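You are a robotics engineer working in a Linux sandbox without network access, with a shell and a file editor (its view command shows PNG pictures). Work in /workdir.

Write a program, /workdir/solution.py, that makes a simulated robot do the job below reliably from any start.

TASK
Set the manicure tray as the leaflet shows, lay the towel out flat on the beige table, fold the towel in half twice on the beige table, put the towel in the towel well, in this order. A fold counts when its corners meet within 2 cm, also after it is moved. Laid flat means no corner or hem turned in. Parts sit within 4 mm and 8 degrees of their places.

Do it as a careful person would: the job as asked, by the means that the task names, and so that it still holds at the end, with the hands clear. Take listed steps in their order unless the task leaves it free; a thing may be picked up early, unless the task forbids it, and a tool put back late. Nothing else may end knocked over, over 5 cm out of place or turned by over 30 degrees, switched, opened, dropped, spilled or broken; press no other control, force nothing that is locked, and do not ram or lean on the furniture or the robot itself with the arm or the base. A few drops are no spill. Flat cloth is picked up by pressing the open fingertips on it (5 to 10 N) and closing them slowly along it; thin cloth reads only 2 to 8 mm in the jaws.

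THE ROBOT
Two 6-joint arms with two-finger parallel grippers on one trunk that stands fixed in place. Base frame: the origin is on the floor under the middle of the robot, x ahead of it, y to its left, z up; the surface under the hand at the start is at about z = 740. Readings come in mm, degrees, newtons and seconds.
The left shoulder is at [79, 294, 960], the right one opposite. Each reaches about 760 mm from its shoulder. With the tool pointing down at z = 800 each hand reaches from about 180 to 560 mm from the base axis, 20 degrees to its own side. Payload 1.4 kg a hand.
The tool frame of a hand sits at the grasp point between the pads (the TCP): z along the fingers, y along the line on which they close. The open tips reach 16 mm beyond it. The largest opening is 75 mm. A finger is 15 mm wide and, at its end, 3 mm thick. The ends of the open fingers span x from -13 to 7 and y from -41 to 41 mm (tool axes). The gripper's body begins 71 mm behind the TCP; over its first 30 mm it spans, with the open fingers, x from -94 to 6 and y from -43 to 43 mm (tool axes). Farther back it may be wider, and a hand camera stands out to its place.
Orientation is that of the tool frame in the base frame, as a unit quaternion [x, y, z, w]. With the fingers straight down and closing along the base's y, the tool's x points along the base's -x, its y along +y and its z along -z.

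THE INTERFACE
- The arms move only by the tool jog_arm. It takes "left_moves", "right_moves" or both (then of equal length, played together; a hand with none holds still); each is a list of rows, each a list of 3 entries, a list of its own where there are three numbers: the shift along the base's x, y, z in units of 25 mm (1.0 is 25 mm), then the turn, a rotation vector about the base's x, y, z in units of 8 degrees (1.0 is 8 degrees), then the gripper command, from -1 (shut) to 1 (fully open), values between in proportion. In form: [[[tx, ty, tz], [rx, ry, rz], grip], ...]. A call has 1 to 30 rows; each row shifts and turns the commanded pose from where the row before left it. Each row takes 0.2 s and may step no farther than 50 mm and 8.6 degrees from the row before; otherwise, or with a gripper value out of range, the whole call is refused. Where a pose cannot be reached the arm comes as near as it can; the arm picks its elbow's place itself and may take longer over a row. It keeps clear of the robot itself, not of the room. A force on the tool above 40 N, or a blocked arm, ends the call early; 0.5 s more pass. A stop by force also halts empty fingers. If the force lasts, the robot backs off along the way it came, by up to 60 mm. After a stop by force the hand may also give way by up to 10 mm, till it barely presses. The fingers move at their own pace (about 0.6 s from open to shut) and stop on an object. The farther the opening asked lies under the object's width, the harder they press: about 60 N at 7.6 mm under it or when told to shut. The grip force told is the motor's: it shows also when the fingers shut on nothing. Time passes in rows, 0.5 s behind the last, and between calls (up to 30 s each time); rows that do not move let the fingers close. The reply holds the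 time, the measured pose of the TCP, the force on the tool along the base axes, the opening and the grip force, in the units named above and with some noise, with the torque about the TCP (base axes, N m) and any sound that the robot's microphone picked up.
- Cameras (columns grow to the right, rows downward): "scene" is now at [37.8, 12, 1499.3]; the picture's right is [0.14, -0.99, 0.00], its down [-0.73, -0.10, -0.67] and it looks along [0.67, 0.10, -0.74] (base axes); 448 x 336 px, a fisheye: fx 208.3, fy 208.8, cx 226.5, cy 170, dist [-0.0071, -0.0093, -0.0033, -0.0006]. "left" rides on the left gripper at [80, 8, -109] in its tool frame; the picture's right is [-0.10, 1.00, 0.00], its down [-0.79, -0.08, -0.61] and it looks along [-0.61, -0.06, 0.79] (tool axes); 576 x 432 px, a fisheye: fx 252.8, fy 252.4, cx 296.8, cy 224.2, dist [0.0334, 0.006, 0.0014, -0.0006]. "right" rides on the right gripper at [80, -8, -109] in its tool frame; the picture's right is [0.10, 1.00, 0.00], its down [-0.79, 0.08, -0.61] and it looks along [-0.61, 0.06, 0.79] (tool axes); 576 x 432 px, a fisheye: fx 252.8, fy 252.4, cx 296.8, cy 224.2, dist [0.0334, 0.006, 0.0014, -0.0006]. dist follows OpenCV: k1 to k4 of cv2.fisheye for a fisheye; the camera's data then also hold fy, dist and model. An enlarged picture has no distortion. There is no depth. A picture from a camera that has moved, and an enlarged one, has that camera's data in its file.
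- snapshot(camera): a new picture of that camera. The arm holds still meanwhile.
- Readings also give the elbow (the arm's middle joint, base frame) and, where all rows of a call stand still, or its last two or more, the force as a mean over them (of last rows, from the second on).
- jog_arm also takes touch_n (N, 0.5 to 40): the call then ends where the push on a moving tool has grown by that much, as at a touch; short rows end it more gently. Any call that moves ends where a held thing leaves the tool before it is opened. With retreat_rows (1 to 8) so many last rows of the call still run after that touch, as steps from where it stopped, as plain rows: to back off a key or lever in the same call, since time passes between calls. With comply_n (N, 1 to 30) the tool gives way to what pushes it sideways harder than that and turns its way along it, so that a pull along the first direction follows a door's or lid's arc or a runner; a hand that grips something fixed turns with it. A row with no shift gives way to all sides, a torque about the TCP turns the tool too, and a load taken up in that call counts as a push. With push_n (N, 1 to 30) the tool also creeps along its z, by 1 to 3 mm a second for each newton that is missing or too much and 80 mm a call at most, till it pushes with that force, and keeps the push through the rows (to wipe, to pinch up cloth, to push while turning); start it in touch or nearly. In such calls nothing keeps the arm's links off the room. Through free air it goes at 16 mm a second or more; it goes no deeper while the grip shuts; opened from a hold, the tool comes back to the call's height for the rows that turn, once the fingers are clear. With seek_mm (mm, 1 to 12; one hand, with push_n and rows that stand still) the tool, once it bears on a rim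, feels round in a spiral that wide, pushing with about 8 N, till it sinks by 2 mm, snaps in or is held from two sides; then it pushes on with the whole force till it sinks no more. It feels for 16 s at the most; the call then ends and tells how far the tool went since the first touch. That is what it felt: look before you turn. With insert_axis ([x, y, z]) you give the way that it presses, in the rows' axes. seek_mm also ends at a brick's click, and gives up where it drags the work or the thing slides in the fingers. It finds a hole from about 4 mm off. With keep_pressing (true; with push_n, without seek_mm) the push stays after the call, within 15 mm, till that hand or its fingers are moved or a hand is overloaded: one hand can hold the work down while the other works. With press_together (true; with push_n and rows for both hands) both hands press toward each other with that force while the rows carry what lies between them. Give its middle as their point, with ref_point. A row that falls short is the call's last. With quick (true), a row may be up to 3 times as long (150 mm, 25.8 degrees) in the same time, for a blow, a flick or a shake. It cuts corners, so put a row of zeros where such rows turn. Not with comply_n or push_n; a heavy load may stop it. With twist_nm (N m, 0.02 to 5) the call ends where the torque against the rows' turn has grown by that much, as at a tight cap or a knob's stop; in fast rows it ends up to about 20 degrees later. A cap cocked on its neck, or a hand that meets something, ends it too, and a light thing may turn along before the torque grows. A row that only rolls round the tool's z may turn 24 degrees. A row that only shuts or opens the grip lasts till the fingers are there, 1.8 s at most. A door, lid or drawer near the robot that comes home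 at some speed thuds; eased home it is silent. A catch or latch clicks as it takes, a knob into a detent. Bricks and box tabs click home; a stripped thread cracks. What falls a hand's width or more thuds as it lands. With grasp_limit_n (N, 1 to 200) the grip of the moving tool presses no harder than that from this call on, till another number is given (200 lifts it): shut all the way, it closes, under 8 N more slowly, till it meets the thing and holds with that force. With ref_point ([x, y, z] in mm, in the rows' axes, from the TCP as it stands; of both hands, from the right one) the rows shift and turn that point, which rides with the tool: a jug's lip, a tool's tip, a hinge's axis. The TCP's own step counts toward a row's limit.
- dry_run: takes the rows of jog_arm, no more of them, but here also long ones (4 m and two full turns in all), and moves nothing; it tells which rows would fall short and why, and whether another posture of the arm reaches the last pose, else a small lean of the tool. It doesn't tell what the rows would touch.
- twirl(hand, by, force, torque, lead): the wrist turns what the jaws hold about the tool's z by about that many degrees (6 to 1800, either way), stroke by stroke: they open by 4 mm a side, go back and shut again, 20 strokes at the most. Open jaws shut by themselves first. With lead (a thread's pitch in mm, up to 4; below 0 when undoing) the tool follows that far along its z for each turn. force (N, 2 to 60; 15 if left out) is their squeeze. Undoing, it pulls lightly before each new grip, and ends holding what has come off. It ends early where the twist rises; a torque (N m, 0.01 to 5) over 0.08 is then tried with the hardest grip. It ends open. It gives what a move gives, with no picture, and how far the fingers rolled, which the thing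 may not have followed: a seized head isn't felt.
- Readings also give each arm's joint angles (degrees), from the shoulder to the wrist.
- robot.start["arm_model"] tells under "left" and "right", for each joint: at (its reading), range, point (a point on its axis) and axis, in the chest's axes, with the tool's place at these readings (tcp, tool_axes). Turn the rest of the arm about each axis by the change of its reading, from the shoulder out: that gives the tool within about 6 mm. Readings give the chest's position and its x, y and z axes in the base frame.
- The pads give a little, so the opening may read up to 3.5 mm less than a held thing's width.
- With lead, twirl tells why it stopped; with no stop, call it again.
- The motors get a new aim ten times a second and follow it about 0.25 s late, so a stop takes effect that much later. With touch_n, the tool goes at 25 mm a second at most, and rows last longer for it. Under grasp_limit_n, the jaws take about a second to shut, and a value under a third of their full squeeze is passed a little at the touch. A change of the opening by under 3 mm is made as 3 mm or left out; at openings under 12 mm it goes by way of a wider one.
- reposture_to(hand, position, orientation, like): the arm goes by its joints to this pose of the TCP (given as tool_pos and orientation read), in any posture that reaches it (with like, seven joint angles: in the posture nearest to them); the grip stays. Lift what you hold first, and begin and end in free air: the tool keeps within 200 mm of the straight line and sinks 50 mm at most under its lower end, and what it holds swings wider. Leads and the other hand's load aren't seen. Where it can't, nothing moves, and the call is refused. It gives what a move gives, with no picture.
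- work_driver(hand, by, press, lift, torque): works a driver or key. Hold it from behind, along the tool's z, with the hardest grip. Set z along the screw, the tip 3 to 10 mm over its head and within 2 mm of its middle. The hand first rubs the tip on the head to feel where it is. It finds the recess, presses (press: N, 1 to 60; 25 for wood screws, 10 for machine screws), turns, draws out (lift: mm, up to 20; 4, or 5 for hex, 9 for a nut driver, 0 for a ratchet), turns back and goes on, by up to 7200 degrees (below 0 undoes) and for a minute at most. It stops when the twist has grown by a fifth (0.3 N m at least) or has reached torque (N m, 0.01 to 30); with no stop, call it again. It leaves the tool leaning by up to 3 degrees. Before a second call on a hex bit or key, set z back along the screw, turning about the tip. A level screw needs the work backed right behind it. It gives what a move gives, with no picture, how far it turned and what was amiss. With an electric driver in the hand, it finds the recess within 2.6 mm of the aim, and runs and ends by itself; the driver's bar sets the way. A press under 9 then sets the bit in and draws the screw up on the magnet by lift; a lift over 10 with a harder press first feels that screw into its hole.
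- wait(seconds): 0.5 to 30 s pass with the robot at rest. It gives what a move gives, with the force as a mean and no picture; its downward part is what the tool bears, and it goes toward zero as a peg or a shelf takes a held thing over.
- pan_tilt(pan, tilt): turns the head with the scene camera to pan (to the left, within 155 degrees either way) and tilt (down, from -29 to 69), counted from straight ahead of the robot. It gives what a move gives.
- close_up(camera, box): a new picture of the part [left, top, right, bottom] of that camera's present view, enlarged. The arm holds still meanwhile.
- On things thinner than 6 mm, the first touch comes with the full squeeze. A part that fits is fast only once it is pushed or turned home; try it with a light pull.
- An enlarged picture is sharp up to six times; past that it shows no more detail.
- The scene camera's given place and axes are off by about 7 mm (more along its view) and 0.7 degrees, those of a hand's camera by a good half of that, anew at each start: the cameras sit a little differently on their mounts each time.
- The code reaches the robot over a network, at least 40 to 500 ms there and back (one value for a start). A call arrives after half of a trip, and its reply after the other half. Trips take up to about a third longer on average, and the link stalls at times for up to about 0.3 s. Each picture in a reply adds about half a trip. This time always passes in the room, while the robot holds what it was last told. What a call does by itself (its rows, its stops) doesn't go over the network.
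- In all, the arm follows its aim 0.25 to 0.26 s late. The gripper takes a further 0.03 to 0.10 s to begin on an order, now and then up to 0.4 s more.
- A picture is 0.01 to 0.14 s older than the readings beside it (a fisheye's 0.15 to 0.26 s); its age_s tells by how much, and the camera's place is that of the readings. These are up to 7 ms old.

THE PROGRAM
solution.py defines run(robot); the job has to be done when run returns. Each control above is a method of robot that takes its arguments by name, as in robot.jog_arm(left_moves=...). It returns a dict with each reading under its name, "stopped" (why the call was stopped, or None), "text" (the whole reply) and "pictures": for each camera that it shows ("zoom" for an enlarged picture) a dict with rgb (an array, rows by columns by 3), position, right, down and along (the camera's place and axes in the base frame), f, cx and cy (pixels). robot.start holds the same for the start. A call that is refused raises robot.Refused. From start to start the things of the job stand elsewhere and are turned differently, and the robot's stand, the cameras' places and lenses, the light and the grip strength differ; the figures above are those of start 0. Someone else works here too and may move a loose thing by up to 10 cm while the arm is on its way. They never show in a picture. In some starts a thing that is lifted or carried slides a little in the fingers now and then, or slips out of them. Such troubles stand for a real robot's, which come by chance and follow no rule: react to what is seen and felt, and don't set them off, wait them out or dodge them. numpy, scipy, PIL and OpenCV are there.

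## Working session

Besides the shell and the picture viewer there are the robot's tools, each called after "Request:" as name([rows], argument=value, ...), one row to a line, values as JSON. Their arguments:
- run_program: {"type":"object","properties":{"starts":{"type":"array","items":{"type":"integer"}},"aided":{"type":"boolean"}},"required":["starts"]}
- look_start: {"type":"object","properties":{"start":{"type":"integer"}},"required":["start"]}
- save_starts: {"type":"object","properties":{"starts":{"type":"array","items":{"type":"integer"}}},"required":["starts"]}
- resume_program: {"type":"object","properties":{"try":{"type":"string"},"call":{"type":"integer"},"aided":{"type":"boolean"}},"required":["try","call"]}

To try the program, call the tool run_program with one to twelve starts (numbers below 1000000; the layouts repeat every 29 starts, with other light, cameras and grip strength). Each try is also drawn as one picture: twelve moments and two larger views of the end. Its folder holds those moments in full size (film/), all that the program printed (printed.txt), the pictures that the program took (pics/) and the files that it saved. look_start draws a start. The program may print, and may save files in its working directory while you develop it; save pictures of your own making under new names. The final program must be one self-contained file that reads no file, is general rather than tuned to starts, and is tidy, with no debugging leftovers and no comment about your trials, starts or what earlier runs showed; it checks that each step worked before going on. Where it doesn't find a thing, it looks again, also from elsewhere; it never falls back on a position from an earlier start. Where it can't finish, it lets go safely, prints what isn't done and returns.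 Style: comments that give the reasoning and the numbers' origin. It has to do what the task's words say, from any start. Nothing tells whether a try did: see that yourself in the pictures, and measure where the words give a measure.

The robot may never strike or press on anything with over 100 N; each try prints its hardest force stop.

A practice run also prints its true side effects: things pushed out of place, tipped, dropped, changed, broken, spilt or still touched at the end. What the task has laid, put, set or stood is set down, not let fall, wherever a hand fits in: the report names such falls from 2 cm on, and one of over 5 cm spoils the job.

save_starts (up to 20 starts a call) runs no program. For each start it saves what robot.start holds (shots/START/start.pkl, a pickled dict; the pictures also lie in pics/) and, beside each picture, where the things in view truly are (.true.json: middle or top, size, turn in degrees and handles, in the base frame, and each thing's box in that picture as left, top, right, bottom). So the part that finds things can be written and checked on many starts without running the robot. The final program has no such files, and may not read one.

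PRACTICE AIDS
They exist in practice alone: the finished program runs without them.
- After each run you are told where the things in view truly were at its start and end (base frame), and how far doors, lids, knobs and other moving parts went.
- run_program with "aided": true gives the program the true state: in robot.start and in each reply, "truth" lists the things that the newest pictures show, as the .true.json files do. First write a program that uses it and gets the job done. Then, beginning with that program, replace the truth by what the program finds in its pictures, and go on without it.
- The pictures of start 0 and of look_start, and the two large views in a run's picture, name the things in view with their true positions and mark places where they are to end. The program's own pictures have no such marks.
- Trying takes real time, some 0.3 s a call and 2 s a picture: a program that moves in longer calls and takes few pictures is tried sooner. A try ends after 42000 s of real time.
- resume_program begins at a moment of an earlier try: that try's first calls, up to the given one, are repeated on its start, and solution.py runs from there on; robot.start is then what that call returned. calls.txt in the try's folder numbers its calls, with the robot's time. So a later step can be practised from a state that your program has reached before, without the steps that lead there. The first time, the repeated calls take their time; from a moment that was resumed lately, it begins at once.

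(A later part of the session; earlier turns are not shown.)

```bash
cd /workdir && cat src/n_towel.py
```

```text
TOWEL_LONG, TOWEL_SHORT = 332.0, 260.0
DEPTH, INSET = 40.0, 15.0                       # a corner is pinned this far behind its hem and from its side
HANG = TOWEL_LONG - DEPTH
TAUT = 4.0                                      # the hands carry a hem this much farther apart than they took it
LEFT_SHOULDER, HEAD, RIGHT_SHOULDER = np.array([[60.0, 300.0], [40.0, 0.0], [60.0, -300.0]])


class Outline:
    """The towel's outline on the table, in mm, with its pointed places."""

    def __init__(self, points):
        self.points = points                    # 1 mm apart, anticlockwise
        self.area = abs(cv2.contourArea(points.astype(np.float32)))
        self.middle = points.mean(0)

    def angles(self, span):
        """The inner angle at each point between the points span mm before and after it."""
        back, on = np.roll(self.points, span, 0) - self.points, np.roll(self.points, -span, 0) - self.points
        return np.degrees(np.arctan2(on[:, 0] * back[:, 1] - on[:, 1] * back[:, 0], (on * back).sum(1))) % 360

    def tips(self):
        sharp = self.angles(6) + self.angles(10) + self.angles(18)
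        least = sharp == ndimage.minimum_filter1d(sharp, 41, mode="wrap")
        return [Tip(self, k) for k in np.nonzero(least & (self.angles(10) < 140))[0]]

    def end(self, way):
        """The tip that lies farthest that way; a sharp one may lie 30 mm short of a blunt one."""
        return max(self.tips() + [Tip(self, (self.points @ way).argmax())], key=lambda tip: tip.xy @ way + 30 * (tip.angle < 110))

    def nearest(self, xy):
        return np.linalg.norm(self.points - xy, axis=1).argmin()

    def edge_hold(self, k):
        """A hold on a straight side, where one layer lies or two."""
        inward = left_of(unit(self.points[(k + 25) % len(self.points)] - self.points[k - 25]))
        return self.points[k] + DEPTH * inward, inward, DEPTH + 14, 1.5, 20

    def stretch(self, first, last):
        """The points from one index on to another."""
        return self.points[np.arange(first, first + (last - first) % len(self.points) + 1) % len(self.points)]

    def bow(self, first, last):
        """How far the outline from one tip on to another strays from the straight line."""
        return np.abs((self.stretch(first.index, last.index) - first.xy) @ left_of(unit(last.xy - first.xy))).max()

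    def rectangle(self):
        """Middle, the axis nearest to the base's x, and the sizes along and across it."""
        middle, sizes, turn = cv2.minAreaRect(self.points.astype(np.float32))
        swap = abs(wrap(turn, 180)) > 45
        return np.array(middle), rz(wrap(turn, 90))[:2, 0], np.array(sizes[::-1] if swap else sizes)

    def sides(self):
        """Like rectangle, for a folded towel: the axis is square to the crease at the far side, and the left and
        right sides are as they run in the near half, since the tube at a crease stands 15 mm high and seems to jut out."""
        middle, ahead, (length, width) = self.rectangle()
        u, v = ((self.points - middle) @ np.c_[ahead, left_of(ahead)]).T
        crease = (u > length / 4) & (np.abs(v) < width / 2 - 25)
        ahead = unit(ahead - np.polyfit(v[crease], u[crease], 1)[0] * left_of(ahead))
        u, v = ((self.points - middle) @ np.c_[ahead, left_of(ahead)]).T
        left, right = (np.median(v[(np.abs(u + length / 4 - 8) < length / 4 - 8) & (v * side > 40)]) for side in (1, -1))
        return middle + (left + right) / 2 * left_of(ahead), ahead, np.array([length, left - right])


class Tip:
    """A pointed place on an outline. It is crisp if two straight hems meet there squarely."""

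    def __init__(self, outline, index):
        self.index, self.xy = index, outline.points[index]
        before, after = outline.stretch(index - 45, index - 8), outline.stretch(index + 8, index + 45)
        self.inward = unit(unit(before[20] - self.xy) + unit(after[-21] - self.xy))
        if self.inward @ left_of(after[0] - before[-1]) < 0:
            self.inward = -self.inward
        self.hems = ways = unit(before[:10].mean(0) - before[-10:].mean(0)), unit(after[-10:].mean(0) - after[:10].mean(0))
        self.angle = math.degrees(math.acos(np.clip(ways[0] @ ways[1], -1, 1)))
        blunt = max(abs((self.xy - side.mean(0)) @ left_of(way)) for side, way in zip((before, after), ways))
        self.crisp = bool(abs(self.angle - 90) < 17 and blunt < 5)

    def square_up(self, outline):
        """Takes a curled or blunt tip for a right angle whose second side lies true."""
        side = unit(outline.stretch(self.index + 60, self.index + 80).mean(0) - outline.stretch(self.index + 20, self.index + 40).mean(0))
        self.hems, self.inward, self.crisp = (left_of(side), side), unit(left_of(side) + side), True
        self.xy = (outline.stretch(self.index - 40, self.index + 40) @ np.transpose(self.hems)).min(0) @ self.hems

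    def holds(self):
        """Holds that close across the tip, where it is wider than the open jaws."""
        return [(mm, self.xy + mm * self.inward, left_of(self.inward), 46.0, 0, 90) for mm in (32, 50)]


class Hem:
    """Two corners, in the outline's order, by which the hands can hang the towel up, and the ways to hold each.

    A hold is (inset from the end, place, inward, opening, layers, give). The best ones sweep one layer up from
    the hem of a corner that lies square; the others close on a point near the tip, from any side. Unless the
    corners are opposite ones, the weave runs at 45 degrees to a tip; held otherwise, the towel's side curls in."""

    def __init__(self, first, last, opposite=False):
        self.length = np.linalg.norm(last.xy - first.xy)
        along = (last.xy - first.xy) / self.length
        self.inward, self.ends = left_of(along), []
        for tip, way, (own_way, own_inward) in ((first, along, first.hems[::-1]), (last, -along, last.hems)):
            square = [(mm, tip.xy + DEPTH * own_inward + mm * own_way, own_inward, DEPTH + 14, 1, 30) for mm in (INSET, 30, 48)]
            weave = self.inward if opposite else unit(tip.inward + (way @ along) * left_of(tip.inward))
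            self.ends.append(square * int(tip.crisp and own_way @ way > 0.3) + [(0.7 * hold[0], hold[1], weave, *hold[3:]) for hold in tip.holds()])
        # The right hand takes the end that is nearer to it.
        self.sense = 1 if np.linalg.norm(first.xy - RIGHT_SHOULDER) > np.linalg.norm(last.xy - RIGHT_SHOULDER) else -1
        self.ends = self.ends[::-self.sense]
        self.holds = self.across = self.beside = None
        self.skim = 0.0


def begun_hem(outline):
    """The hem that runs to the left from a heap's nearest corner.

    It is followed for 183 mm, well short of its other corner, where the next hem lies
    beneath. As it may be turned under there, two layers are taken."""
    corner = outline.end(np.array([-1.0, 0.0]))
    before = np.linalg.norm(outline.stretch(corner.index + 1, corner.index)[::-1] - corner.xy, axis=1)
    end = Tip(outline, (corner.index - (before > min(183, before.max() - 5)).argmax()) % len(before))
    if not corner.crisp:
        corner.square_up(outline)
    hem = Hem(end, corner)
    hem.ends[int(hem.sense > 0)] = [(TOWEL_SHORT - 1.08 * hem.length, end.xy + 30 * hem.inward, hem.inward, 58.0, 2, 30)]
    return hem


def hems_from(outline, corner):
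    """The hems from a known corner to the crisp tips that point at it, the shortest first."""
    tips = [tip for tip in outline.tips() if tip.crisp and 190 < np.linalg.norm(tip.xy - corner.xy) < TOWEL_LONG + 20
            and max(way @ unit(corner.xy - tip.xy) for way in tip.hems) > 0.8]
    hems = [Hem(tip, corner) if tip.inward @ left_of(corner.xy - tip.xy) > 0 else Hem(corner, tip) for tip in tips]
    return sorted(hems, key=lambda hem: hem.length)


def part_hems(outline):
    """The short hems that face the robot from a crisp corner, the longest first.

    Where one bends off before its other corner, or that is hard to get at, up to 120 mm of it may hang loose."""
    hems, bends = [], outline.angles(15) < 148
    for corner in [tip for tip in outline.tips() if tip.crisp]:
        hems += [hem for hem in hems_from(outline, corner) if hem.length < TOWEL_SHORT - 28]
        for way in (1, -1):
            run = (corner.index + way * np.arange(TOWEL_SHORT + 15, dtype=int)) % len(bends)
            shows = 40 + bends[run[40:]].argmax()
            hem = Hem(*(corner, Tip(outline, run[shows]))[::way])
            spans = [mm for mm in (shows - 15, shows - 45, shows - 75) if 140 <= mm <= TOWEL_SHORT - INSET]
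            hem.ends[int(hem.sense != way)] = [(TOWEL_SHORT - mm, outline.points[run[mm]] + DEPTH * hem.inward, hem.inward, DEPTH + 14, 1, 30)
                                               for mm in spans]
            hems += [hem] * bool(spans)
    return sorted((hem for hem in hems if hem.inward[0] > 0.7), key=lambda hem: -hem.length)


def whole_hems(outline):
    """The short hems that show from corner to corner, the nearest first. A wavy one is up to 28 mm shorter."""
    tips = [tip for tip in outline.tips() if tip.crisp]
    hems = [Hem(a, b) for a in tips for b in tips if -28 < np.linalg.norm(a.xy - b.xy) - TOWEL_SHORT < 22
            and outline.bow(a, b) < 22 and a.hems[1] @ unit(b.xy - a.xy) > 0.85 and b.hems[0] @ unit(a.xy - b.xy) > 0.85]
    return sorted(hems, key=lambda hem: -hem.inward[0])


class Site:
    """A place for the flat towel: its near right corner, and the ways along and across it."""

    def __init__(self, origin, ahead):
        self.origin, self.ahead, self.left = np.array(origin), np.array(ahead), left_of(ahead)

    def at(self, along, across):
        return self.origin + along * self.ahead + across * self.left

    def reach(self, radius):
        """How far along the right hem the right hand gets, within this radius of its shoulder."""
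        d = self.at(0, INSET) - RIGHT_SHOULDER
        return math.sqrt(max(radius ** 2 - (d @ self.left) ** 2, 0.0)) - d @ self.ahead


def sites(rig, length):
    """Sites between the tray and the wall with their costs, the best first.

    They are turned so that the right hand reaches along all of one: it gets 740 mm from its
    shoulder in the air, and 650 mm on the table."""
    x, y, turn = combinations(np.arange(230, 365, 10.0), np.arange(0, 340, 8.0), np.arange(-20, 11, 5.0))
    axes, origin = rz(turn), np.c_[x, y, np.full(len(x), CLOTH_Z)]

    def place(along, across):
        return origin + along * axes[..., 0] + across * axes[..., 1]

    border = np.array([place(u, 0) for u in range(0, length + 1, 30)] + [place(u, v) for u in (0, length) for v in range(0, 261, 52)])
    things = np.min([solid.distance(border) for name, solid in rig.room.solids.items() if name != "wall"], (0, 1))
    front, wall = border[..., 0].min(0) - rig.front, rig.side - border[..., 1].max(0)
    short = [(740 - np.linalg.norm(place(length, INSET)[:, :2] - RIGHT_SHOULDER, axis=1), 1.0), (things - 30, 0.4), (front - 28, 0.5),
             (630 - np.linalg.norm(place(DEPTH, INSET)[:, :2] - RIGHT_SHOULDER, axis=1), 2.0), (wall - 50, np.where(x < rig.front + 215, 1.0, 0.3)),
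             (things - 10, 20.0), (front - 12, 5.0), (wall - 10, 5.0), (x - 245, 0.3), (-turn, 0.5 * (length > TOWEL_LONG))]
    cost = 0.3 * np.abs(turn) + 0.05 * x + 0.01 * y - sum(weight * np.minimum(room, 0) for room, weight in short)
    return [(cost[k], Site(origin[k, :2], axes[k, :2, 0])) for k in np.argsort(cost)[:200]]


class Towel:
    def __init__(self, rig):
        self.rig, self.hands = rig, ClothHands(rig)
        self.left, self.right = rig.arms["left"], rig.arms["right"]
        self.site = self.patch = self.plan = None

    def choose_site(self):
        """A site at which both hands can take the near corners, even if these land 15 mm off."""
        best = np.inf, None
        for cost, site in sites(self.rig, 360):
            for arm, across in ((self.right, INSET), (self.left, TOWEL_SHORT - INSET)):
                for along, off in ((DEPTH - 15, -8), (DEPTH + 15, 15)):
                    ways = cost < best[0] and self.hands.pinches(arm, site.at(along, across + off), site.ahead, DEPTH + 14, 1, 30)
                    cost += 0.1 * ways[0].cost if ways else 40
            best = min(best, (cost, site), key=lambda choice: choice[0])
        return best[1]

    @staticmethod
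    def purple(rgb, table):
        c = log_colour(rgb) - table
        return np.minimum(c[..., 2] - c[..., 1], 3 * (c[..., 0] - c[..., 1]) + 0.3)

    def look(self, z=CLOTH_Z - 1):
        self.rig.rest_both()
        return self.rig.look_round(lambda: self.see(z))

    def rough_plan(self):
        return Plan(self.rig.overview(), (100, -700), (950, 640), CLOTH_Z, 4.0)

    def see(self, z=CLOTH_Z - 1):
        rig, plan = self.rig, self.rough_plan()
        self.patch = self.purple(plan.rgb, rig.table_colour()) > 0.25
        rough = self.outline(plan, rig.table_colour()).points
        low, high = rough.min(0) - 25, rough.max(0) + 25
        view = rig.close_view(np.array([[x, y, CLOTH_Z] for x in (low[0], high[0]) for y in (low[1], high[1])]), 0)
        self.plan = Plan(view, low, high, z, 0.7)
        return self.outline(self.plan, rig.table_colour())

    def still_there(self):
        """Raises if over 15 square cm of purple now show more than 16 mm from where it was seen."""
        now = self.purple(self.rough_plan().rgb, self.rig.table_colour()) > 0.4
        if (ndimage.binary_opening(now, iterations=2) & ~ndimage.binary_dilation(self.patch, iterations=4)).sum() > 95:
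            raise Trouble("the towel has been moved")

    def outline(self, plan, table):
        """The outline of the largest purple patch, drawn half way between its colour and the table's."""
        score = cv2.GaussianBlur(self.purple(plan.rgb, table) * plan.seen, (0, 0), 0.8)
        level = 0.5 * np.median(score[score > 0.3]) if (score > 0.3).any() else 1.0
        rings = cv2.findContours((score > level).astype(np.uint8), cv2.RETR_EXTERNAL, cv2.CHAIN_APPROX_NONE)[0]
        ring = max(rings, key=cv2.contourArea, default=None)
        if ring is None or cv2.contourArea(ring) * plan.mm ** 2 < 2000:
            raise Trouble("the towel is not in view")
        ring = ring[:, 0] if cv2.contourArea(ring, oriented=True) > 0 else ring[::-1, 0]
        ring = ndimage.gaussian_filter1d(plan.to_mm(ring), 1.2, axis=0, mode="wrap")
        along = np.r_[0, np.cumsum(np.linalg.norm(np.diff(np.vstack([ring, ring[:1]]), axis=0), axis=1))]
        return Outline(np.array([np.interp(np.arange(0, along[-1]), along[:-1], c, period=along[-1]) for c in ring.T]).T)

    def set_back(self, outline, corner, along, outward):
        """How far the top layer's edge lies behind the outermost one, beside a corner of the folded towel.

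        Its shadow ends in the innermost rise of light; with none in sight, the edges are flush."""
        u, v = ((outline.points - corner) @ np.c_[along, outward]).T
        places, depths = np.arange(18.0, 46.0), np.arange(-3, 34, 0.5)
< truncated lines 261-265 >
... 5)) & (rise > 0.03) & (depths > 2.5)]
        # It lies about 8.5 mm higher, and so seems to lean away from the head, which is 750 mm up. Its blur adds 1.7 mm.
        return max(edges, default=0.0) + 8.5 * (corner - HEAD) @ outward / 750 - 1.7

    def is_flat(self, outline):
        sizes = np.sort(outline.rectangle()[2])
        return (sum(tip.crisp for tip in outline.tips()) == 4 and outline.area > 0.92 * sizes.prod()
                and outline.area > 0.955 * TOWEL_LONG * TOWEL_SHORT and outline.points[:, 0].min() > self.rig.front + 5)

    def plan_hem(self, hem, site=None):
        """Picks a hold for each hand such that both fit at once; tells whether there is such a pair."""
        site, hands = site or self.site, self.hands
        goals = [(site.at(DEPTH + 15, across), hem.sense * site.ahead) for across in (INSET, TOWEL_SHORT - INSET)]
        best = np.inf
        for right_inset, *right in hem.ends[0]:
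            # The best pinch at each pitch: the steeper ones leave the left hand more room.
            for pinch in list({way.pitch: way for way in hands.pinches(self.right, *right, goals[0], (), hem.skim)[::-1]}.values())[::-1]:
                joints = [self.right.inverse(*pose) for pose in (pinch.hover(), pinch.pose(10.0))]
                centres, radii = arm_shapes(self.right, joints, pinch.opening)
                shapes = [(centres[:, k], radii + 3) for k in (0, 1)]
                for left_inset, *left in hem.ends[1]:
                    # Each mm of cloth that hangs beyond a hand counts like one of crowding.
                    cost = pinch.cost + 2 * (right_inset + left_inset) + 60 * ((not right[3]) + (not left[3]))
                    ways = hands.pinches(self.left, *left, goals[1], shapes, hem.skim) if cost + 8 < best else []
                    if ways and cost + ways[0].cost < best:
                        best, hem.beside = cost + ways[0].cost, shapes
                        hem.holds = {self.right: (*right, goals[0]), self.left: (*left, goals[1])}
                        hem.across = {self.right: right_inset, self.left: TOWEL_SHORT + TAUT - left_inset}
        return best < np.inf

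    def take_hem(self, hem):
        self.hands.take(self.left, *hem.holds[self.left], hem.beside, self.still_there, hem.skim)
        self.hands.take(self.right, *hem.holds[self.right], check=self.still_there, skim=hem.skim)
        self.hands.carry({arm: [self.hands.holding(arm) + 60 * UP] for arm in hem.holds}, 22)

    def carry_hem(self, hem, way, step, level=0, still=2, site=None):
        """Both hands take the held hem through points given as (along the site, height)."""
        site = site or self.site
        ways = {arm: np.array([at(site.at(along, hem.across[arm]), TABLE_Z + height)
                               for along, height in way]) for arm in (self.right, self.left)}
        # High up, the left hand has to pass the window sill.
        high = (ways[self.left][:, 2] > 900) & (ways[self.left][:, 0] < self.rig.front + 290)
        ways[self.left][high, 1] = np.minimum(ways[self.left][high, 1], self.rig.side - 66)
        self.hands.carry(ways, step, {arm: hem.sense * site.ahead for arm in ways}, level, still)

    def lay_down(self, hem, hang, overrun=110.0):
        """Lays what hangs from both hands toward the robot, dragging it a little to smooth it.

        If the right hand cannot begin far enough out, they end up to overrun mm nearer, or a pleat would stay."""
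        far = min(hang + 95, self.site.reach(738))
        end = DEPTH + 2 - np.clip(hang + 63 - far, 0, overrun)
        self.carry_hem(hem, [(far / 2, HANG + 55), (far, hang + 40)], 24, still=4)
        self.carry_hem(hem, [(far - 5, hang + 10), (far - 150, hang - 55), (end + 58, 70), (end, DROP)], 16, 1)
        self.hands.settle()
        self.hands.let_go({self.right: -self.site.ahead, self.left: -self.site.ahead})

    def lay_flat(self, hem):
        self.take_hem(hem)
        self.lay_down(hem, HANG)

    def lay_across(self, hem):
        """Hangs the towel from any two corners and lays it down: then a hem runs ahead from the right one."""
        self.take_hem(hem)
        span = np.linalg.norm(self.hands.holding(self.left) - self.hands.holding(self.right))
        hem.across = {self.right: 25.0, self.left: min(35 + span, max(self.rig.side - 60 - self.site.origin[1], 245))}
        self.lay_down(hem, 265.0, 0.0)

    def turn_over(self, hem):
        """Hangs the towel from a short hem and lays it away from the robot: the free hem comes to lie near.

        The way falls slowly at first, so that the free hem trails and is not overrun."""
        self.take_hem(hem)
        self.carry_hem(hem, [(40, HANG + 60), (-20, HANG + 60)], 24, still=4)
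        far, end = min(HANG + 20, self.site.reach(730)), min(HANG + 20, self.site.reach(675))
        self.carry_hem(hem, [(-10, HANG + 25), (180, HANG - 50), (far, max(60, HANG + 60 - far)), (end, 16)], 16, 1)
        self.hands.let_go({self.right: self.site.ahead, self.left: self.site.ahead}, 40.0)

    def pull(self, hold, way, turn):
        """The left hand drags the towel along the table by one hold, and turns with it."""
        arm, inward = self.left, rz(turn)[:2, :2] @ hold[1]
        self.hands.take(arm, *hold, check=self.still_there)
        start = self.hands.holding(arm)[:2]
        self.hands.carry({arm: [at(start + 15 * unit(way), TABLE_Z + 22), at(start + way, TABLE_Z + DROP)]}, 14, {arm: inward}, 1)
        self.hands.let_go({arm: -inward * (hold[3] > 0)})

    def crowding(self, points, room, front):
        """By how many mm these points (any number of sets) lack so much room to things, and to the table's front."""
        rig, raised = self.rig, np.concatenate([points, np.full_like(points[..., :1], CLOTH_Z)], -1)
        things = np.min([solid.distance(raised) for solid in rig.room.solids.values()], 0)
        return np.maximum(np.maximum(room - things, rig.front + front - points[..., 0]), 0).max(-1)

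    def out_of_reach(self, ends):
        """Roughly by how many mm two hands fail to get at these pairs of points."""
        ends = np.stack([ends, ends[..., ::-1, :]])
        right, left = ends[..., 0, :], ends[..., 1, :]
        lacks = [np.linalg.norm(right - RIGHT_SHOULDER, axis=-1) - 590, np.linalg.norm(left - LEFT_SHOULDER, axis=-1) - 560,
                 255 - np.linalg.norm(left - LEFT_SHOULDER, axis=-1), 285 - ends[..., 0].min(-1),
                 2 * (np.abs(wrap(direction(left - right) - 65)) - 45)]
        return (np.maximum(lacks, 0).sum(0) + 2.5 * self.crowding(ends, 60, 55)).min(0)

    def plan_shift(self, outline, hem):
        """The pull that brings the hem best within reach of both hands, or None.

        The towel slides as one sheet, and the point that trails is its centre of percussion."""
        ends = np.array([end[0][1] for end in hem.ends])
        gyration = np.mean(np.sum((outline.points - outline.middle) ** 2, 1)) / 2
        holds = [hold[1:] for end in hem.ends for hold in end[:2]]
        holds += [outline.edge_hold(k) for k in np.nonzero(outline.angles(45) > 160)[0][::35]]
        holds = [(hold, outline.middle - r * gyration / (r @ r)) for hold in holds for r in [hold[0] - outline.middle]]
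        askew, length = combinations(np.arange(-60, 61, 10.0), np.arange(30, 201, 15.0))
        best = self.out_of_reach(ends) + 2 * self.crowding(outline.points[::20], 15, 15) - 5, None
        for hold, trailing in holds:
            lever = hold[0] - trailing
            ways = length[:, None] * (rz(askew)[:, :2, :2] @ unit(lever))
            turns = askew - 2 * np.degrees(np.arctan(np.tan(np.radians(askew / 2)) * np.exp(-length / np.linalg.norm(lever))))
            moved = (hold[0] + ways)[:, None] + (np.vstack([ends, hold[0], outline.points[::20]]) - hold[0]) @ rz(-turns)[:, :2, :2]
            cost = (self.out_of_reach(moved[:, :2]) + self.crowding(moved[:, 2:3], 60, 45) + 2 * self.crowding(moved[:, 3:], 15, 15)
                    + np.maximum(np.linalg.norm(moved[:, 2] - LEFT_SHOULDER, axis=1) - 600, 0) + 0.06 * length + 0.1 * np.abs(askew))
            k = cost.argmin()
            ways_in = cost[k] < best[0] and self.hands.pinches(self.left, *hold)
            if ways_in and cost[k] + 0.1 * ways_in[0].cost < best[0]:
                best = cost[k] + 0.1 * ways_in[0].cost, (hold, ways[k], turns[k])
        return best[1]

    def shift(self, *pull):
        self.pull(*pull)

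    def plan_smooth(self, outline):
        """A pull by one short hem: away from the robot if the towel lies near, else back to the site."""
        middle, ahead, (length, _) = outline.rectangle()
        short = self.site.at(length / 2 + 35, TOWEL_SHORT / 2) - middle
        way = short if short @ ahead < -45 else ahead * np.clip(2 * (TOWEL_LONG - length) + 60, 70, 115)
        return outline.edge_hold(outline.nearest(middle + ahead * np.sign(way @ ahead) * length / 2)), way, 0.0

    def smooth(self, *pull):
        """Drags a towel that is nearly flat: pleats, waves and rolled hems behind the hand run out."""
        self.pull(*pull)

    def draw_out(self, hold, skim=0.0):
        """Hangs the towel from one point and lays it toward the robot. What hung lowest, and now trails, is a corner.

        The hanging cone is stiff and slants by up to 170 mm the way it lay, so the hand turns it to point ahead."""
        arm, site = self.left, self.site
        far, turned = site.at(min(400, 690 - site.origin[0]), 150), {arm: site.left}
        self.hands.take(arm, *hold, (site.at(200, 100), site.left), check=self.still_there, skim=skim)
        start = self.hands.holding(arm)
        self.hands.carry({arm: [start + 60 * UP, at(0.7 * start[:2] + 0.3 * far, TABLE_Z + 340), at(far, TABLE_Z + 420)]}, 26, turned, still=4)
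        way = [at(far - 90 * site.ahead, TABLE_Z + 290), at(site.at(105, 65), TABLE_Z + 80), at(site.at(55, 50), TABLE_Z + 22)]
        self.hands.carry({arm: way}, 20, turned)
        self.hands.let_go({arm: -site.ahead}, 40.0, 12.0)

    def draw_corner(self, hold, skim=0.0):
        """The same by a corner, so that the opposite corner trails."""
        self.draw_out(hold, skim)

    def next_step(self, outline, done, folded):
        """What the towel's outline allows next, and with what; done are the steps so far, None for a failed one.

        A pinch on a heap takes all the layers under it, so only tips are pinched, and each step bares those for the
        next: any tip, a corner, two opposite corners, the corners of a long hem, of a short one, and of the other short one."""
        last, ahead = done[-1] if done else None, self.site.ahead
        hung = [step for step in done if step not in (None, self.shift, self.smooth)]
        if (hung[-1:] == [self.lay_flat] and self.lay_flat in done[-2:] and not self.is_flat(outline)
                and outline.area > max(0.6 * TOWEL_LONG * TOWEL_SHORT, 0.8 * outline.rectangle()[2].prod())):
            pull = self.plan_smooth(outline)
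            if last != self.smooth or pull[1] @ ahead < 0:
                return self.smooth, pull
        hems = whole_hems(outline) * (done[-2:] != [None] * 2 and not folded)
        for hem in hems:
            if self.plan_hem(hem):
                if hem.sense > 0 and all(hold[3] for hold in hem.holds.values()) and (hung[-2:] != [self.lay_flat] * 2 or self.is_flat(outline)):
                    return self.lay_flat, (hem,)
                if done[-3:] != [self.turn_over] * 3:
                    return self.turn_over, (hem,)
        # Only after these steps, and in the heap as it is found, is the near hem known to be a short one.
        if (hung[-1:] in ([], [self.turn_over], [self.lay_flat]) and hung[-3:] != [self.turn_over] * 3 and done[-2:] != [None] * 2
                and outline.area > 0.5 * TOWEL_LONG * TOWEL_SHORT):
            for hem in part_hems(outline):
                if self.plan_hem(hem):
                    return self.turn_over, (hem,)
        pull = hems and outline.area > 0.5 * TOWEL_LONG * TOWEL_SHORT and done[-3:] != [self.shift] * 3 and self.plan_shift(outline, hems[0])
        if pull:
            return self.shift, pull
        if not folded and len(done) < 3 and set(done) <= {None, self.shift}:
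            hem = begun_hem(outline)
            if self.plan_hem(hem):
                return self.turn_over, (hem,)
            # The corner is out of the right hand's reach, or lies on the tray: it trails when the hem is drawn away.
            corner, hold, goal = hem.ends[0][-1][1], hem.ends[1][0][1:], self.site.at(130, 225)
            if self.hands.pinches(self.left, *hold):
                return self.shift, (hold, goal - hold[0], wrap(direction(goal - corner) - direction(hold[0] - corner)))
        if last in (self.draw_corner, self.lay_across) and done[-3:] != [self.lay_across] * 3:
            corner = outline.end(-ahead - 0.7 * self.site.left)
            hems = hems_from(outline, corner)
            for hem in hems + [Hem(corner, outline.end(ahead), last == self.draw_corner)]:
                if hem.length > 190 and self.plan_hem(hem):
                    # Bowed, a long hem still spans 285 mm.
                    return self.turn_over if hem in hems and hem.length < 274 else self.lay_across, (hem,)
        tips = sorted(outline.tips(), key=lambda tip: -np.linalg.norm(tip.xy - outline.middle))
        corners = [outline.end(ahead)] * (last in (self.draw_out, self.draw_corner)) + [tip for tip in tips if tip.crisp] * (not folded)
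        choices = [(step, hold) for step, some in ((self.draw_corner, corners), (self.draw_out, tips)) for tip in some
                   for hold in [hold[1:] for hold in tip.holds() if self.hands.pinches(self.left, *hold[1:])][:1]]
        choices.append((self.draw_out, (outline.middle, self.site.left, 60.0, 0, 90)))
        # After each failed step the next hold is tried.
        failed = len(done) - max((k + 1 for k, step in enumerate(done) if step), default=0)
        step, hold = choices[failed % len(choices)]
        return step, (hold,)

    def put_down(self):
        """After a mishap: lowers what is still held on to the table, and lets go."""
        for arm in list(self.hands.held):
            if arm.opening < EMPTY:
                self.hands.let_go({arm: np.zeros(2)}, 40.0)
        held = list(self.hands.held)
        if held and max(self.hands.holding(arm)[2] for arm in held) > TABLE_Z + 80:
            if len(held) == 2:
                self.hands.let_go({held.pop(held.index(self.right)): np.zeros(2)}, 40.0)
            arm, end = held[0], self.site.at(60, 90 if held[0] is self.left else 30)
            self.rig.go_rest("right" if arm is self.left else "left")
            height = self.hands.holding(arm)[2] - TABLE_Z
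            far = end + self.site.ahead * min(height, 200)
            self.hands.carry({arm: [at(far, TABLE_Z + max(height, 60)), at(end, TABLE_Z + 20)]}, 20)
        if held:
            self.hands.let_go({arm: np.zeros(2) for arm in held}, 40.0)
```

```bash
cd /workdir && cat lib35.py exp35.py; cat tools/devcloth.py; cat exp26.py exp30.py
```

```text
RAISE=[0.0]
_pose=Pinch.pose
def _pose2(s,w):
    p,R=_pose(s,w); return p+s.__dict__.setdefault('up',RAISE[0])*UP,R
Pinch.pose=_pose2
def side_cam(T,xy):
    a=T.right; best=None
    for d in (230,270,320):
        for z in (800,840,880,920):
            for off in (0,-25,25,-45):
                h=a.heading(xy)+off; p=at(xy-d*rz(h)[:2,0],z); q=a.inverse(p,tool_R(h,75))
                if a.margin(q)>3 and T.rig.room.gaps(a,[q],10.,ORDER)[0]>15: return T.rig.room.travel(a,q,10.,skip=ORDER)
def sidepic(T,xy,tag,z=790):
    a=T.right; v=a.look(); s=125
    im=a.look_closely(v,at(xy,z)+np.array([[s,0,0],[-s,0,0],[0,s,0],[0,-s,0]]),0).rgb
    im=cv2.resize(im[::-1,::-1] if v.R[2,1]>0 else im,(440,440*im.shape[0]//im.shape[1]),interpolation=cv2.INTER_AREA); cv2.putText(im,tag,(3,14),0,.5,(255,255,255),1)
    _n[0]+=1; cv2.imwrite('s%02d.png'%_n[0],im[...,::-1])
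def state(robot,T,o,order=None):
    c=corners(robot,T.rig); mid,sz,turn=cv2.minAreaRect(o.points.astype(np.float32)); u=rz(turn)[:2,0]; v=left_of(u)
    if sz[0]<sz[1]: u,v=v,u
    r=np.array(mid)-c[:,:2].mean(0); A=np.c_[u*np.sign(r@u),-v*np.sign(r@v)]
    order=np.argsort(c[:,2]) if order is None else order
    return order,(c[order[1:]]-c[order[0]])[:,:2]@A,spatial.distance.pdist(c[:,:2]).max(),np.array(mid),A.T,np.sort(sz)[::-1]
def grab(T,xy,way,opening,layers,up,limit=200,force=None):
    H=T.hands; a=T.left; RAISE[0]=up
    try: p=H.pinches(a,xy,way,opening,layers,10)[0]
    finally: RAISE[0]=0.
    T.rig.room.travel(a,a.inverse(*p.hover()),p.opening); H.held[a]=p
    P,R=p.pose(p.opening); a.through([(P+22*UP,R)],step=12.); a.settle(P+22*UP,R,mm=1.5,tries=2)
    way=a.commands(a.solve(line([a.pose(),(P,R)],4.0))); push=a.pressing([0,0,-(force or 8)])
    widths=list(np.arange(p.opening-4,4,-4.0))+[0.0]*3
    closing=a.commands(a.solve([p.pose(mm) for mm in widths]),a.inverse(P,R))
    drive({a:(way+[way[-1]+push*k for k in (.5,1,1)]+[q+push for q in closing],[grip_for(mm) for mm in [p.opening]*(3+len(way))+widths])},grasp_limit_n=limit)
    return p
def unpinch(T,xy,way,up,force,opening=75.):
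    H=T.hands; a=T.left; p=H.held[a]; R=p.turned(way); P=at(xy,TABLE_Z+up)-R@[p.edge,0,TIP]
    down=a.commands(a.solve(line([a.pose(),(P,R)],6.0))); push=a.pressing([0,0,-force]); ws=list(np.arange(a.opening+2,opening,4.))+[opening]*3
    drive({a:(down+[down[-1]+push*k for k in [.5,1]+[1]*len(ws)],[a.grip]*(len(down)+2)+[grip_for(w) for w in ws])},grasp_limit_n=200)
    z=a.pose()[0][2]-TIP-TABLE_Z; H.held.pop(a); a.through([(P+15*UP,R),(P+60*UP,R)],step=10.); return z
def mid(T,S,pic,axis=0,off=(0,0),up=14.,force=4.,limit=200,press=8.,turn=0,trail=(0,0),hang=100):
    _,_,_,m,A,(L,W)=S; H=T.hands; a=T.left; xy=m+np.array(off)@A; way=A[axis]
    grab(T,xy,way,75.,0,11.,limit,press); w=a.opening; pic('pinched %.1f'%w)
    goal=T.spot+np.array(off)@A
    t=np.array(trail)@A
    H.carry({a:[at(xy+8*t,TABLE_Z+50),at(xy+.5*hang*t,TABLE_Z+hang+15),at(goal+1.3*hang*t,TABLE_Z+hang+50)]},14,{a:way},2); pic('lifted %.1f'%a.opening,850)
    H.carry({a:[at(goal+1.05*hang*t,TABLE_Z+hang+5),at(goal+.5*hang*t,TABLE_Z+.55*hang+10),at(goal+8*t,TABLE_Z+26)]},12,{a:way},2); pic('down')
    z=unpinch(T,goal,way,up,force); return 'w %.1f z %.0f'%(w,z)
def hem(T,S,pic,D=58.,side=0.,limit=200,drop=36.,turn=0):
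    _,_,_,m,A,(L,W)=S; H=T.hands; a=T.left; ah=A[0]; hold=L/2-D; hang=L-D; xy=m-hold*ah+side*A[1]
    grab(T,xy,ah,D+15,4.7,0.,limit); w=a.opening; pic('pinched %.1f'%w); g=T.spot-hold*ah+side*A[1]
    H.carry({a:[at(xy+10*ah,TABLE_Z+50),at(xy+.6*hang*ah,TABLE_Z+hang+15),at(g+200*ah,TABLE_Z+hang+50)]},14,{a:ah},2); pic('lifted',850)
    H.carry({a:[at(g+130*ah,TABLE_Z+125),at(g+55*ah,TABLE_Z+72),at(g,TABLE_Z+drop)]},12,{a:ah},2); pic('down')
    H.let_go({a:-ah}); return 'w %.1f'%w
def series(robot,T,variants,pics):
    o=T.look(); S=state(robot,T,o); T.spot=S[3]; print('START',S[1].round().astype(int).tolist(),'%.0f'%S[2],S[5].round())
    for name,f,k in variants:
        def pic(tag,z=790):
            if pics:
                sidepic(T,T.hands.holding(T.left)[:2] if T.hands.held else T.spot,name+' '+tag,z); c=corners(robot,T.rig)[S[0]]
                print('   ',tag,np.c_[(c-c[0])[1:,:2]@S[4].T,(c-c[0])[1:,2]].round().astype(int).tolist())
        if pics: side_cam(T,S[3])
        try: note=f(T,S,pic,**k); pic('after')
        except Trouble as e: note='TROUBLE %s'%str(e)[:80]; T.put_down()
        T.last=name; o=T.look(); N=state(robot,T,o,S[0])
        print('VAR',name,'delta',(N[1]-S[1]).round().astype(int).tolist(),'gap %.0f -> %.0f'%(S[2],N[2]),N[5].round(),'top',robot.truth['towel']['top_z'],'miss',(N[3]-T.spot).round(),note,'t %d'%robot.t); S=N
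        if S[2]>45: break
def run(robot):
    robot=Counted(robot); rig=restore(robot); T=Towel(rig); T.site=T.choose_site(); tell_stops(rig)
    try: series(robot,T,[('H',hem,{}),('Mn',mid,dict(off=(-38,0),trail=(1,0),hang=110)),('Mf',mid,dict(off=(30,0),trail=(-1,0),hang=110))],True)
    except Exception:
        import traceback; print('EXC',traceback.format_exc()[-900:])
def show(robot,rig,tag,zoom=True):
    rig.overview(); t=robot.truth['towel']; c=np.array(t['own_corners'])
    if zoom:
        m=np.array(t['centre'],float); rig.close_view(m+np.array([[-200,-200,0],[200,200,0],[-200,200,0],[200,-200,0]]))
    print(tag,'call',robot.n,'t',robot.t,c.astype(int).tolist(),'open',t['lies_open'],'top',t['top_z'],'sides',np.linalg.norm(c-np.roll(c,-1,0),axis=1).astype(int))
    return np.array([mine(rig,robot,p) for p in c])
def mine(rig,robot,p):
    t=robot.truth['manicure tray']; return rz(rig.tray[2]-t['yaw'])@(np.array(p,float)-[t['centre'][0],t['centre'][1],0])+[rig.tray[0],rig.tray[1],0]
def P(*a): return np.array(a,float)
def pinch(a,xy,R,opening=38,force=5,z=757):
    g=np.r_[xy[:2],z+40]; g0=opening/37.5-1
    a.through([(g+[0,0,50],R),(g,R)],grip=g0); a.settle(g,R,mm=2,tries=2)
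    a.through([(np.r_[g[:2],z],R)],step=8,still=1)
    base=a.q+a.lag; d=a.pressing([0,0,-force])
    a._send([base+d*.5,base+d,base+d]+[base+d]*10,[g0]*3+list(np.linspace(g0,-1,8))+[-1,-1]); print('pinch',a.pose()[0],a.force,a.opening)
def load_cal(robot):
    rig=Rig(robot)
    for l,r,fix,head,tray in CALS:
        if np.linalg.norm(np.r_[l,r]-np.r_[robot.start['left_tool_pos'],robot.start['right_tool_pos']])<3:
            for a,f in zip(rig.arms.values(),fix): a.set_fix(np.array(f))
            rig.head_fix=tuple(np.array(h) for h in head); robot.pan_tilt(pan=0,tilt=60)
            rig.rest_both()
            rig.overview(); rig.set_tray(np.array(tray)); rig.find_table(); return rig
    rig.calibrate(); checkpoint(robot,'cal',rig)
    pickle.dump((robot.start['left_tool_pos'],robot.start['right_tool_pos'],[a.fix for a in rig.arms.values()],rig.head_fix,rig.tray),open('cal.pkl','wb'))
    return rig
_n=[0]
def seen(robot,T,tag,o=None):
    o=o or T.look(); t=robot.truth['towel']; c=np.array([mine(T.rig,robot,p) for p in t['own_corners']])
    print(tag,'call',robot.n,'t',int(robot.t),c.astype(int).tolist(),'open',t['lies_open'],'top',t['top_z'],'sides',np.linalg.norm(c-np.roll(c,-1,0),axis=1).astype(int),'area',int(o.area/100),'rect',o.rectangle()[2].round())
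    D=spatial.distance.pdist(c[:,:2])
    if 'fold' in tag or 'well' in tag: n=o.rectangle()[1]; print('   GAPS',D.round(),((c-c[c[:,2].argmin()])[:,:2]@np.c_[n,left_of(n)]).round().astype(int).tolist(),c[:,2].astype(int))
    im=T.plan.rgb.copy(); px=lambda p: tuple(T.plan.to_px(p).round().astype(int).tolist())
    for t in o.tips(): cv2.line(im,px(t.xy-4*t.inward),px(t.xy-16*t.inward),(0,255,0) if t.crisp else (255,255,0),2)
    for k,p in enumerate(c): cv2.circle(im,px(p),3+3*k,(255,0,0),1)
    im=np.ascontiguousarray(im.transpose(1,0,2)[::-1,::-1]); im=cv2.resize(im,None,fx=.7,fy=.7,interpolation=cv2.INTER_AREA); cv2.putText(im,tag,(3,14),0,.5,(255,255,255),1)
    _n[0]+=1; cv2.imwrite('t%02d.png'%_n[0],im[...,::-1]); pickle.dump((T.plan.rgb,T.plan.low,o.points,c),open('t%02d.pkl'%_n[0],'wb'))
    return o,c
def corners(robot,rig): return np.array([mine(rig,robot,p) for p in robot.truth['towel']['own_corners']])
def rescue(T,e):
    print(' TROUBLE',e)
    for a in (T.left,T.right):
        p,R=a.pose()
        if p[2]<1150:
            a.jaws(40)
            try: a.through([(p+40*UP,R)])
            except Trouble: pass
def true_solids(rig,robot):
    for n,t in robot.truth.items():
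        if n in ('manicure tray','towel','beige table','towel well') or 'centre' not in t: continue
        c=mine(rig,robot,t['centre']); s=np.array(t['size'])/2
        if t.get('tilt',0)>5: s[:]=s.max()
        rig.room.solids[n]=Solid(c,rz(t['yaw']),s)
    R,p=tray_pose(rig.tray)
    for n,h in dict(lotion=99,cleanser=84,block=85,file=110,cup=42,jar=44,pot=36,pusher=112).items():
        x,y,r,_=HOLES[n]; rig.room.solids['set '+n]=Solid(p+R@[x,y,6+h/2],R,[r+2,r+2,h/2],True)
def film(rig,tag):
    v=rig.overview(); im=cv2.resize(v.rgb[90:336,60:300],None,fx=1.5,fy=1.5,interpolation=cv2.INTER_CUBIC); cv2.putText(im,tag,(3,14),0,.5,(255,255,255),1)
    _n[0]+=1; cv2.imwrite('t%02d.png'%_n[0],im[...,::-1])
def fences(a,b): m=at((a[:2]+b[:2])/2,0); return (m,unit(at(a[:2]-b[:2],0))),(m,unit(at(b[:2]-a[:2],0)))
def handpic(a,tag,size=60):
    v=a.look(); p,R=a.pose(); z=a.look_closely(v,p+R[:,2]*14+np.array([[size,0,0],[-size,0,0],[0,size,0],[0,-size,0]]),0)
    im=cv2.resize(z.rgb,(380,380),interpolation=cv2.INTER_AREA); cv2.putText(im,tag,(3,14),0,.5,(255,255,255),1)
    _n[0]+=1; cv2.imwrite('t%02d.png'%_n[0],im[...,::-1])

def spy(robot,T,pics=True):
    look=T.look; H=T.hands; pinch=H.pinch; k=[0]
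    def look2(*a):
        o=look(*a); seen(robot,T,str(getattr(T,'last',None)),o); k[0]+=1; checkpoint(robot,'%d'%robot.n,T.rig); return o
    def pinch2(a,p,*args):
        w=pinch(a,p,*args); print(' pinch',a.hand,p.xy,'L',p.layers,'op',p.opening,'cost %.0f yaw %.0f tilt %.0f'%(p.cost,direction(p.R[:,1])-90,math.degrees(math.acos(min(1,-p.R[2,2])))),'->',w)
        if pics and p.layers: handpic(a,'%s L%d %.1f'%(a.hand,p.layers,w))
        return w
    T.look=look2; H.pinch=pinch2
def blockers(rig,arm,q,op=50,lim=45):
    C,r=arm_shapes(arm,[q],op); c=C[0,0]; out={n:(round((s.distance(c)-r).min()),int((s.distance(c)-r).argmin())) for n,s in list(rig.room.solids.items())+[('body%d'%k,b) for k,b in enumerate(rig.room.body)] if (s.distance(c)-r).min()<lim}
    g=gaps_between((C,r),rig.room.other_arm(arm))[0]
    if g<lim: out['arm']=round(g)
    return out
def tell_stops(rig):
    global drive
    d=drive
    def drive(plans,**k):
        try: d(plans,**k)
        except Trouble as e:
            print('  STOP',str(e)[:150],[(a.hand,a.joints().round().tolist(),blockers(rig,a,a.joints(),a.opening)) for a in rig.arms.values()]); raise
def watch(robot,T):
    H=T.hands; let_go=H.let_go; carry=H.carry; last={}
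    def carry2(ways,*a,**k):
        carry(ways,*a,**k)
        inward=a[1] if len(a)>1 else None
        for arm,w in ways.items():
            R=arm.pose()[1]; W=H.held[arm].turned(inward[arm]) if inward else R
            last[arm]='%s miss %s slant %.0f yaw %.0f'%(arm.hand[0],(H.holding(arm)-w[-1]).round().astype(int).tolist(),math.degrees(math.acos(min(1,R[2]@W[2]))),wrap(direction(R[:,1])-direction(W[:,1])))
    def let2(ways,*a,**k):
        if getattr(T,'last','') in ('first_fold','second_fold','put_in_well','lay_flat'):
            T.rig.overview(); print('  let',[last.get(x) for x in ways],[H.holding(x)[:2].round().astype(int).tolist() for x in ways],corners(robot,T.rig).round().astype(int).tolist())
        let_go(ways,*a,**k)
    H.carry=carry2; H.let_go=let2
def capped(T,N):
    look=T.look; n=[0]
    def f(*a):
        o=look(*a); n[0]+=1
        if n[0]>=N and not a: raise SystemError('cap')
        return o
    T.look=f
def slide(T,xy,vec,force,top=7,opening=40):
    a=T.left; R=tool_R(wrap(direction(vec),180),0); p=at(xy,TABLE_Z+TIP+top)
    T.rig.room.travel(a,a.inverse(p+45*UP,R),opening); a.through([(p+12*UP,R)],step=12); a.settle(p+12*UP,R,mm=1.5,tries=2)
    way=a.commands(a.solve(line([a.pose(),(p,R)],4.0))); push=a.pressing([0,0,-force])
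    drive({a:(way+[way[-1]+push*k for k in (.5,1,1)],[a.grip]*(len(way)+3))}); p0=a.pose()[0]; f0=a.force; aim=np.zeros(2); log=[]
    for _ in range(4):
        miss=vec-(a.pose()[0]-p0)[:2]
        if np.linalg.norm(miss)<1.5: break
        way=a.commands(a.solve(line([(p+at(aim,0),R),(p+at(aim+miss,0),R)],3.0)),a.inverse(p+at(aim,0),R)); aim=aim+miss
        drive({a:([q+push for q in way+way[-1:]*2],[a.grip]*(len(way)+2))}); log.append((a.pose()[0]-p0).round(1).tolist())
    here=a.pose()[0]; a.through([(here+10*UP,R),(here+45*UP,R)],step=5)
    print(' slide',xy,vec,force,'z %.1f'%(p0[2]-TABLE_Z-TIP),f0,log)
NAMES=dict(cleanser='cleanser bottle',lotion='hand lotion bottle',file='salon file',block='shine block',jar='cuticle cream jar',cup='soaking cup',pusher='cuticle pusher',pot='dappen pot')
def pack(s): return dict(view=s.view.__dict__,table=s.table,doubt=s.doubt,fingers=s.fingers and (s.fingers[0].__dict__,s.fingers[1].astype(np.uint8)))
def pose_of(t): return t and (t.p,t.R,t.quality)
def record(robot,S,keep=True):
    F=S.finder; rig=S.rig; n=[0]; cur={}
    def dump(tag,**d):
        n[0]+=1
        if keep: pickle.dump(dict(d,solids={k:v.__dict__ for k,v in rig.room.solids.items()},tray=rig.tray,front=rig.front,side=rig.side,truth=dict(robot.truth)),open('r%03d_%s.pkl'%(n[0],tag),'wb'))
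    def wrap_(o,name,f):
        g=getattr(o,name); setattr(o,name,lambda *a,**k: f(g,*a,**k))
    def vs(name,p):
        t=robot.truth[NAMES[name]]; return '%s tilt %.0f/%d q %.2f'%((p.middle-mine(rig,robot,t['centre'])).round().astype(int).tolist(),p.tilt,t['tilt'],p.quality) if p else None
    def search(g,name,sights,low,high):
        p=g(name,sights,low,high)
        if cur.get('sights') is not sights: cur['sights']=sights; dump('survey',sights=[pack(s) for s in sights],low=low,high=high)
        t=robot.truth[NAMES[name]]
        if n[0]>1 or not p or p.quality<.4 or abs(p.tilt-t['tilt'])>5 or np.linalg.norm(p.middle-mine(rig,robot,t['centre']))>9: print(' found',name,vs(name,p))
        return p
    wrap_(F,'search',search)
    def closer(g,*a): cur['close']=g(*a); return cur['close']
    wrap_(F,'closer',closer)
    def look_again(g,arm,name,s):
        before=F.parts[name]; p=None
        try: p=g(arm,name,s); return p
        finally:
            dump('pick_'+name,sight=pack(cur['close']),guess=pose_of(before),found=pose_of(p),tool=arm.pose())
            print('  look',p and '%s tilt %.0f q %.2f'%(p.middle-before.middle,p.tilt,p.quality))
    wrap_(S,'look_again',look_again)
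    def pick(g,name,m):
        cur['name']=name; z=m.part.R.T@m.pose[1]
        print(name,'t %d call %d'%(robot.t,robot.n),m.arm.hand,'cost %.0f lean %.0f width %.0f/%.0f'%(m.cost,math.degrees(math.atan2(-z[2,0],-z[2,2])),m.width,m.opening),'STOP%d'%m.goal.tilt if np.linalg.norm(m.goal.p-S.hole(name).p)>1 else ''); return g(name,m)
    wrap_(S,'pick',pick)
    for a in rig.arms.values():
        def jaws(g,o,*x,**k):
            w=g(o,*x,**k)
            if o==0 and 'name' in cur and k.get('grasp_limit_n',0)<30: print('  grip',w)
            return w
        wrap_(a,'jaws',jaws)
    def see_held(g,arm):
        before=S.held; s=g(arm); h=S.held; dump('held_'+cur['name'],sight=pack(cur['close']),guess=pose_of(before),found=pose_of(h),tool=arm.pose(),opening=arm.opening,filled=S.filled()); turn=np.degrees(rotvec(h.R@before.R.T))
        if h is before or np.linalg.norm(h.p-before.p)>2.5 or np.linalg.norm(turn)>3: print('  held op %.1f'%arm.opening,'foot',h.p-before.p,'turn',turn,'SAME' if h is before else '')
        return s
    wrap_(S,'see_held',see_held)
    def see_tray(g,sight,name):
        fit=fit_tray(sight.view,rig.tray,S.filled()+[name],near=True); R,p=sight.view.R@fit.R,sight.view.p+sight.view.R@fit.t; d=S.hole(name,(R,p)).p-S.hole(name).p
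        if fit.count<100 or fit.share<.55 or np.linalg.norm(d)>3: print('  tray n %d share %.2f'%(fit.count,fit.share),d)
        return g(sight,name)
    wrap_(S,'see_tray',see_tray)
    def lower(g,arm,p,R):
        ok=g(arm,p,R); print('  lower','P'*ok[1],arm.pose()[0]-p); return ok
    wrap_(S,'lower',lower)
    def footed(g,part,sights):
        p=g(part,sights); name=[n for n in SHAPES if SHAPES[n] is part.shape][0]
        if name=='file' or p.quality<.3:
            dump('set_'+name,sight=pack(sights[0]),guess=pose_of(part),found=pose_of(p)); t=robot.truth[NAMES[name]]
            print('   true',name,(mine(rig,robot,t['centre'])-S.hole(name).middle).round(1),t['tilt'])
        return p
    wrap_(F,'footed',footed)
def report(robot,S):
    S.rig.rest_both(); S.rig.overview(); S.rig.close_view(S.rig.tray_corners(),12); out=[]
    for n in ORDER:
        t=robot.truth[NAMES[n]]; d=mine(S.rig,robot,t['centre'])-S.hole(n).middle
        if np.linalg.norm(d)>3.5 or t['tilt']>5: out.append((n,d.round().tolist(),t['tilt']))
    print('PARTS t %d'%robot.t,'OK' if not out else out)
def fake_set(rig,robot):
    S=Setting(rig); true_solids(rig,robot); S.finder.find_board()
    for k in [k for k in rig.room.solids if k.startswith('set ') or k=='manicure board']: del rig.room.solids[k]
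    for n in ORDER: S.finder.note(n,S.hole(n))
    return S

def judge(F,force=0):
    true=F.is_true; left=[force]
    def is_true(o):
        v=F.first_fold_error(o) if F.folds==1 else F.second_fold_gap(o); aim=F.aim; ok=true(o)
        print('  judge fold',F.folds,'%.1f'%v,'aim %.1f'%aim,ok)
        if ok and F.folds==2 and left[0]: left[0]-=1; print('  judge FORCED'); return False
        return ok
    F.is_true=is_true
_choose=Folding.choose
def _choose2(F,*a):
    r=_choose(F,*a); F.towel.last=r[0].__name__; return r
Folding.choose=_choose2
def run(robot):
    robot=Counted(robot); rig=load_cal(robot); tell_stops(rig); S=fake_set(rig,robot)
    try:
        S.make_room(); F=Folding(S); T=F.towel; F.follow_tray(); spy(robot,T,False); watch(robot,T)
        print('site',T.site.origin,'%.0f'%direction(T.site.ahead),'fold',F.side,F.site.origin,'%.0f'%direction(F.site.ahead),rig.front,rig.side); capped(T,10)
        F.finish(); print('DONE')
    except (Trouble,SystemError) as e: print('TROUBLE',e)
    except Exception:
        import traceback; print('EXC',traceback.format_exc()[-700:])
def run(robot):
    # the real run(), with logging
    robot=Counted(robot); G=globals(); box={}
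    cal=Rig.calibrate; si=Setting.__init__; fi=Folding.__init__; ft=Folding.choose_site
    def calibrate(rig): cal(rig); tell_stops(rig); print('calibrated t %d'%robot.t)
    def s_init(S,rig): si(S,rig); record(robot,S,False); box['S']=S
    def f_init(F,S):
        report(robot,S); fi(F,S); T=F.towel; spy(robot,T,False); watch(robot,T); capped(T,CAP); judge(F); box['T']=T
    def site(F):
        r=ft(F); T=F.towel; print('site',T.site.origin,'%.0f'%direction(T.site.ahead),'fold',r[0],r[1].origin,'%.0f'%direction(r[1].ahead),F.rig.front,F.rig.side); return r
    Rig.calibrate=calibrate; Setting.__init__=s_init; Folding.__init__=f_init; Folding.choose_site=site
    try: main(robot)
    except SystemError: print('CAP')
    except Exception:
        import traceback; print('EXC',traceback.format_exc()[-900:])
    if 'S' in box: report(robot,box['S'])
CAP=26
```

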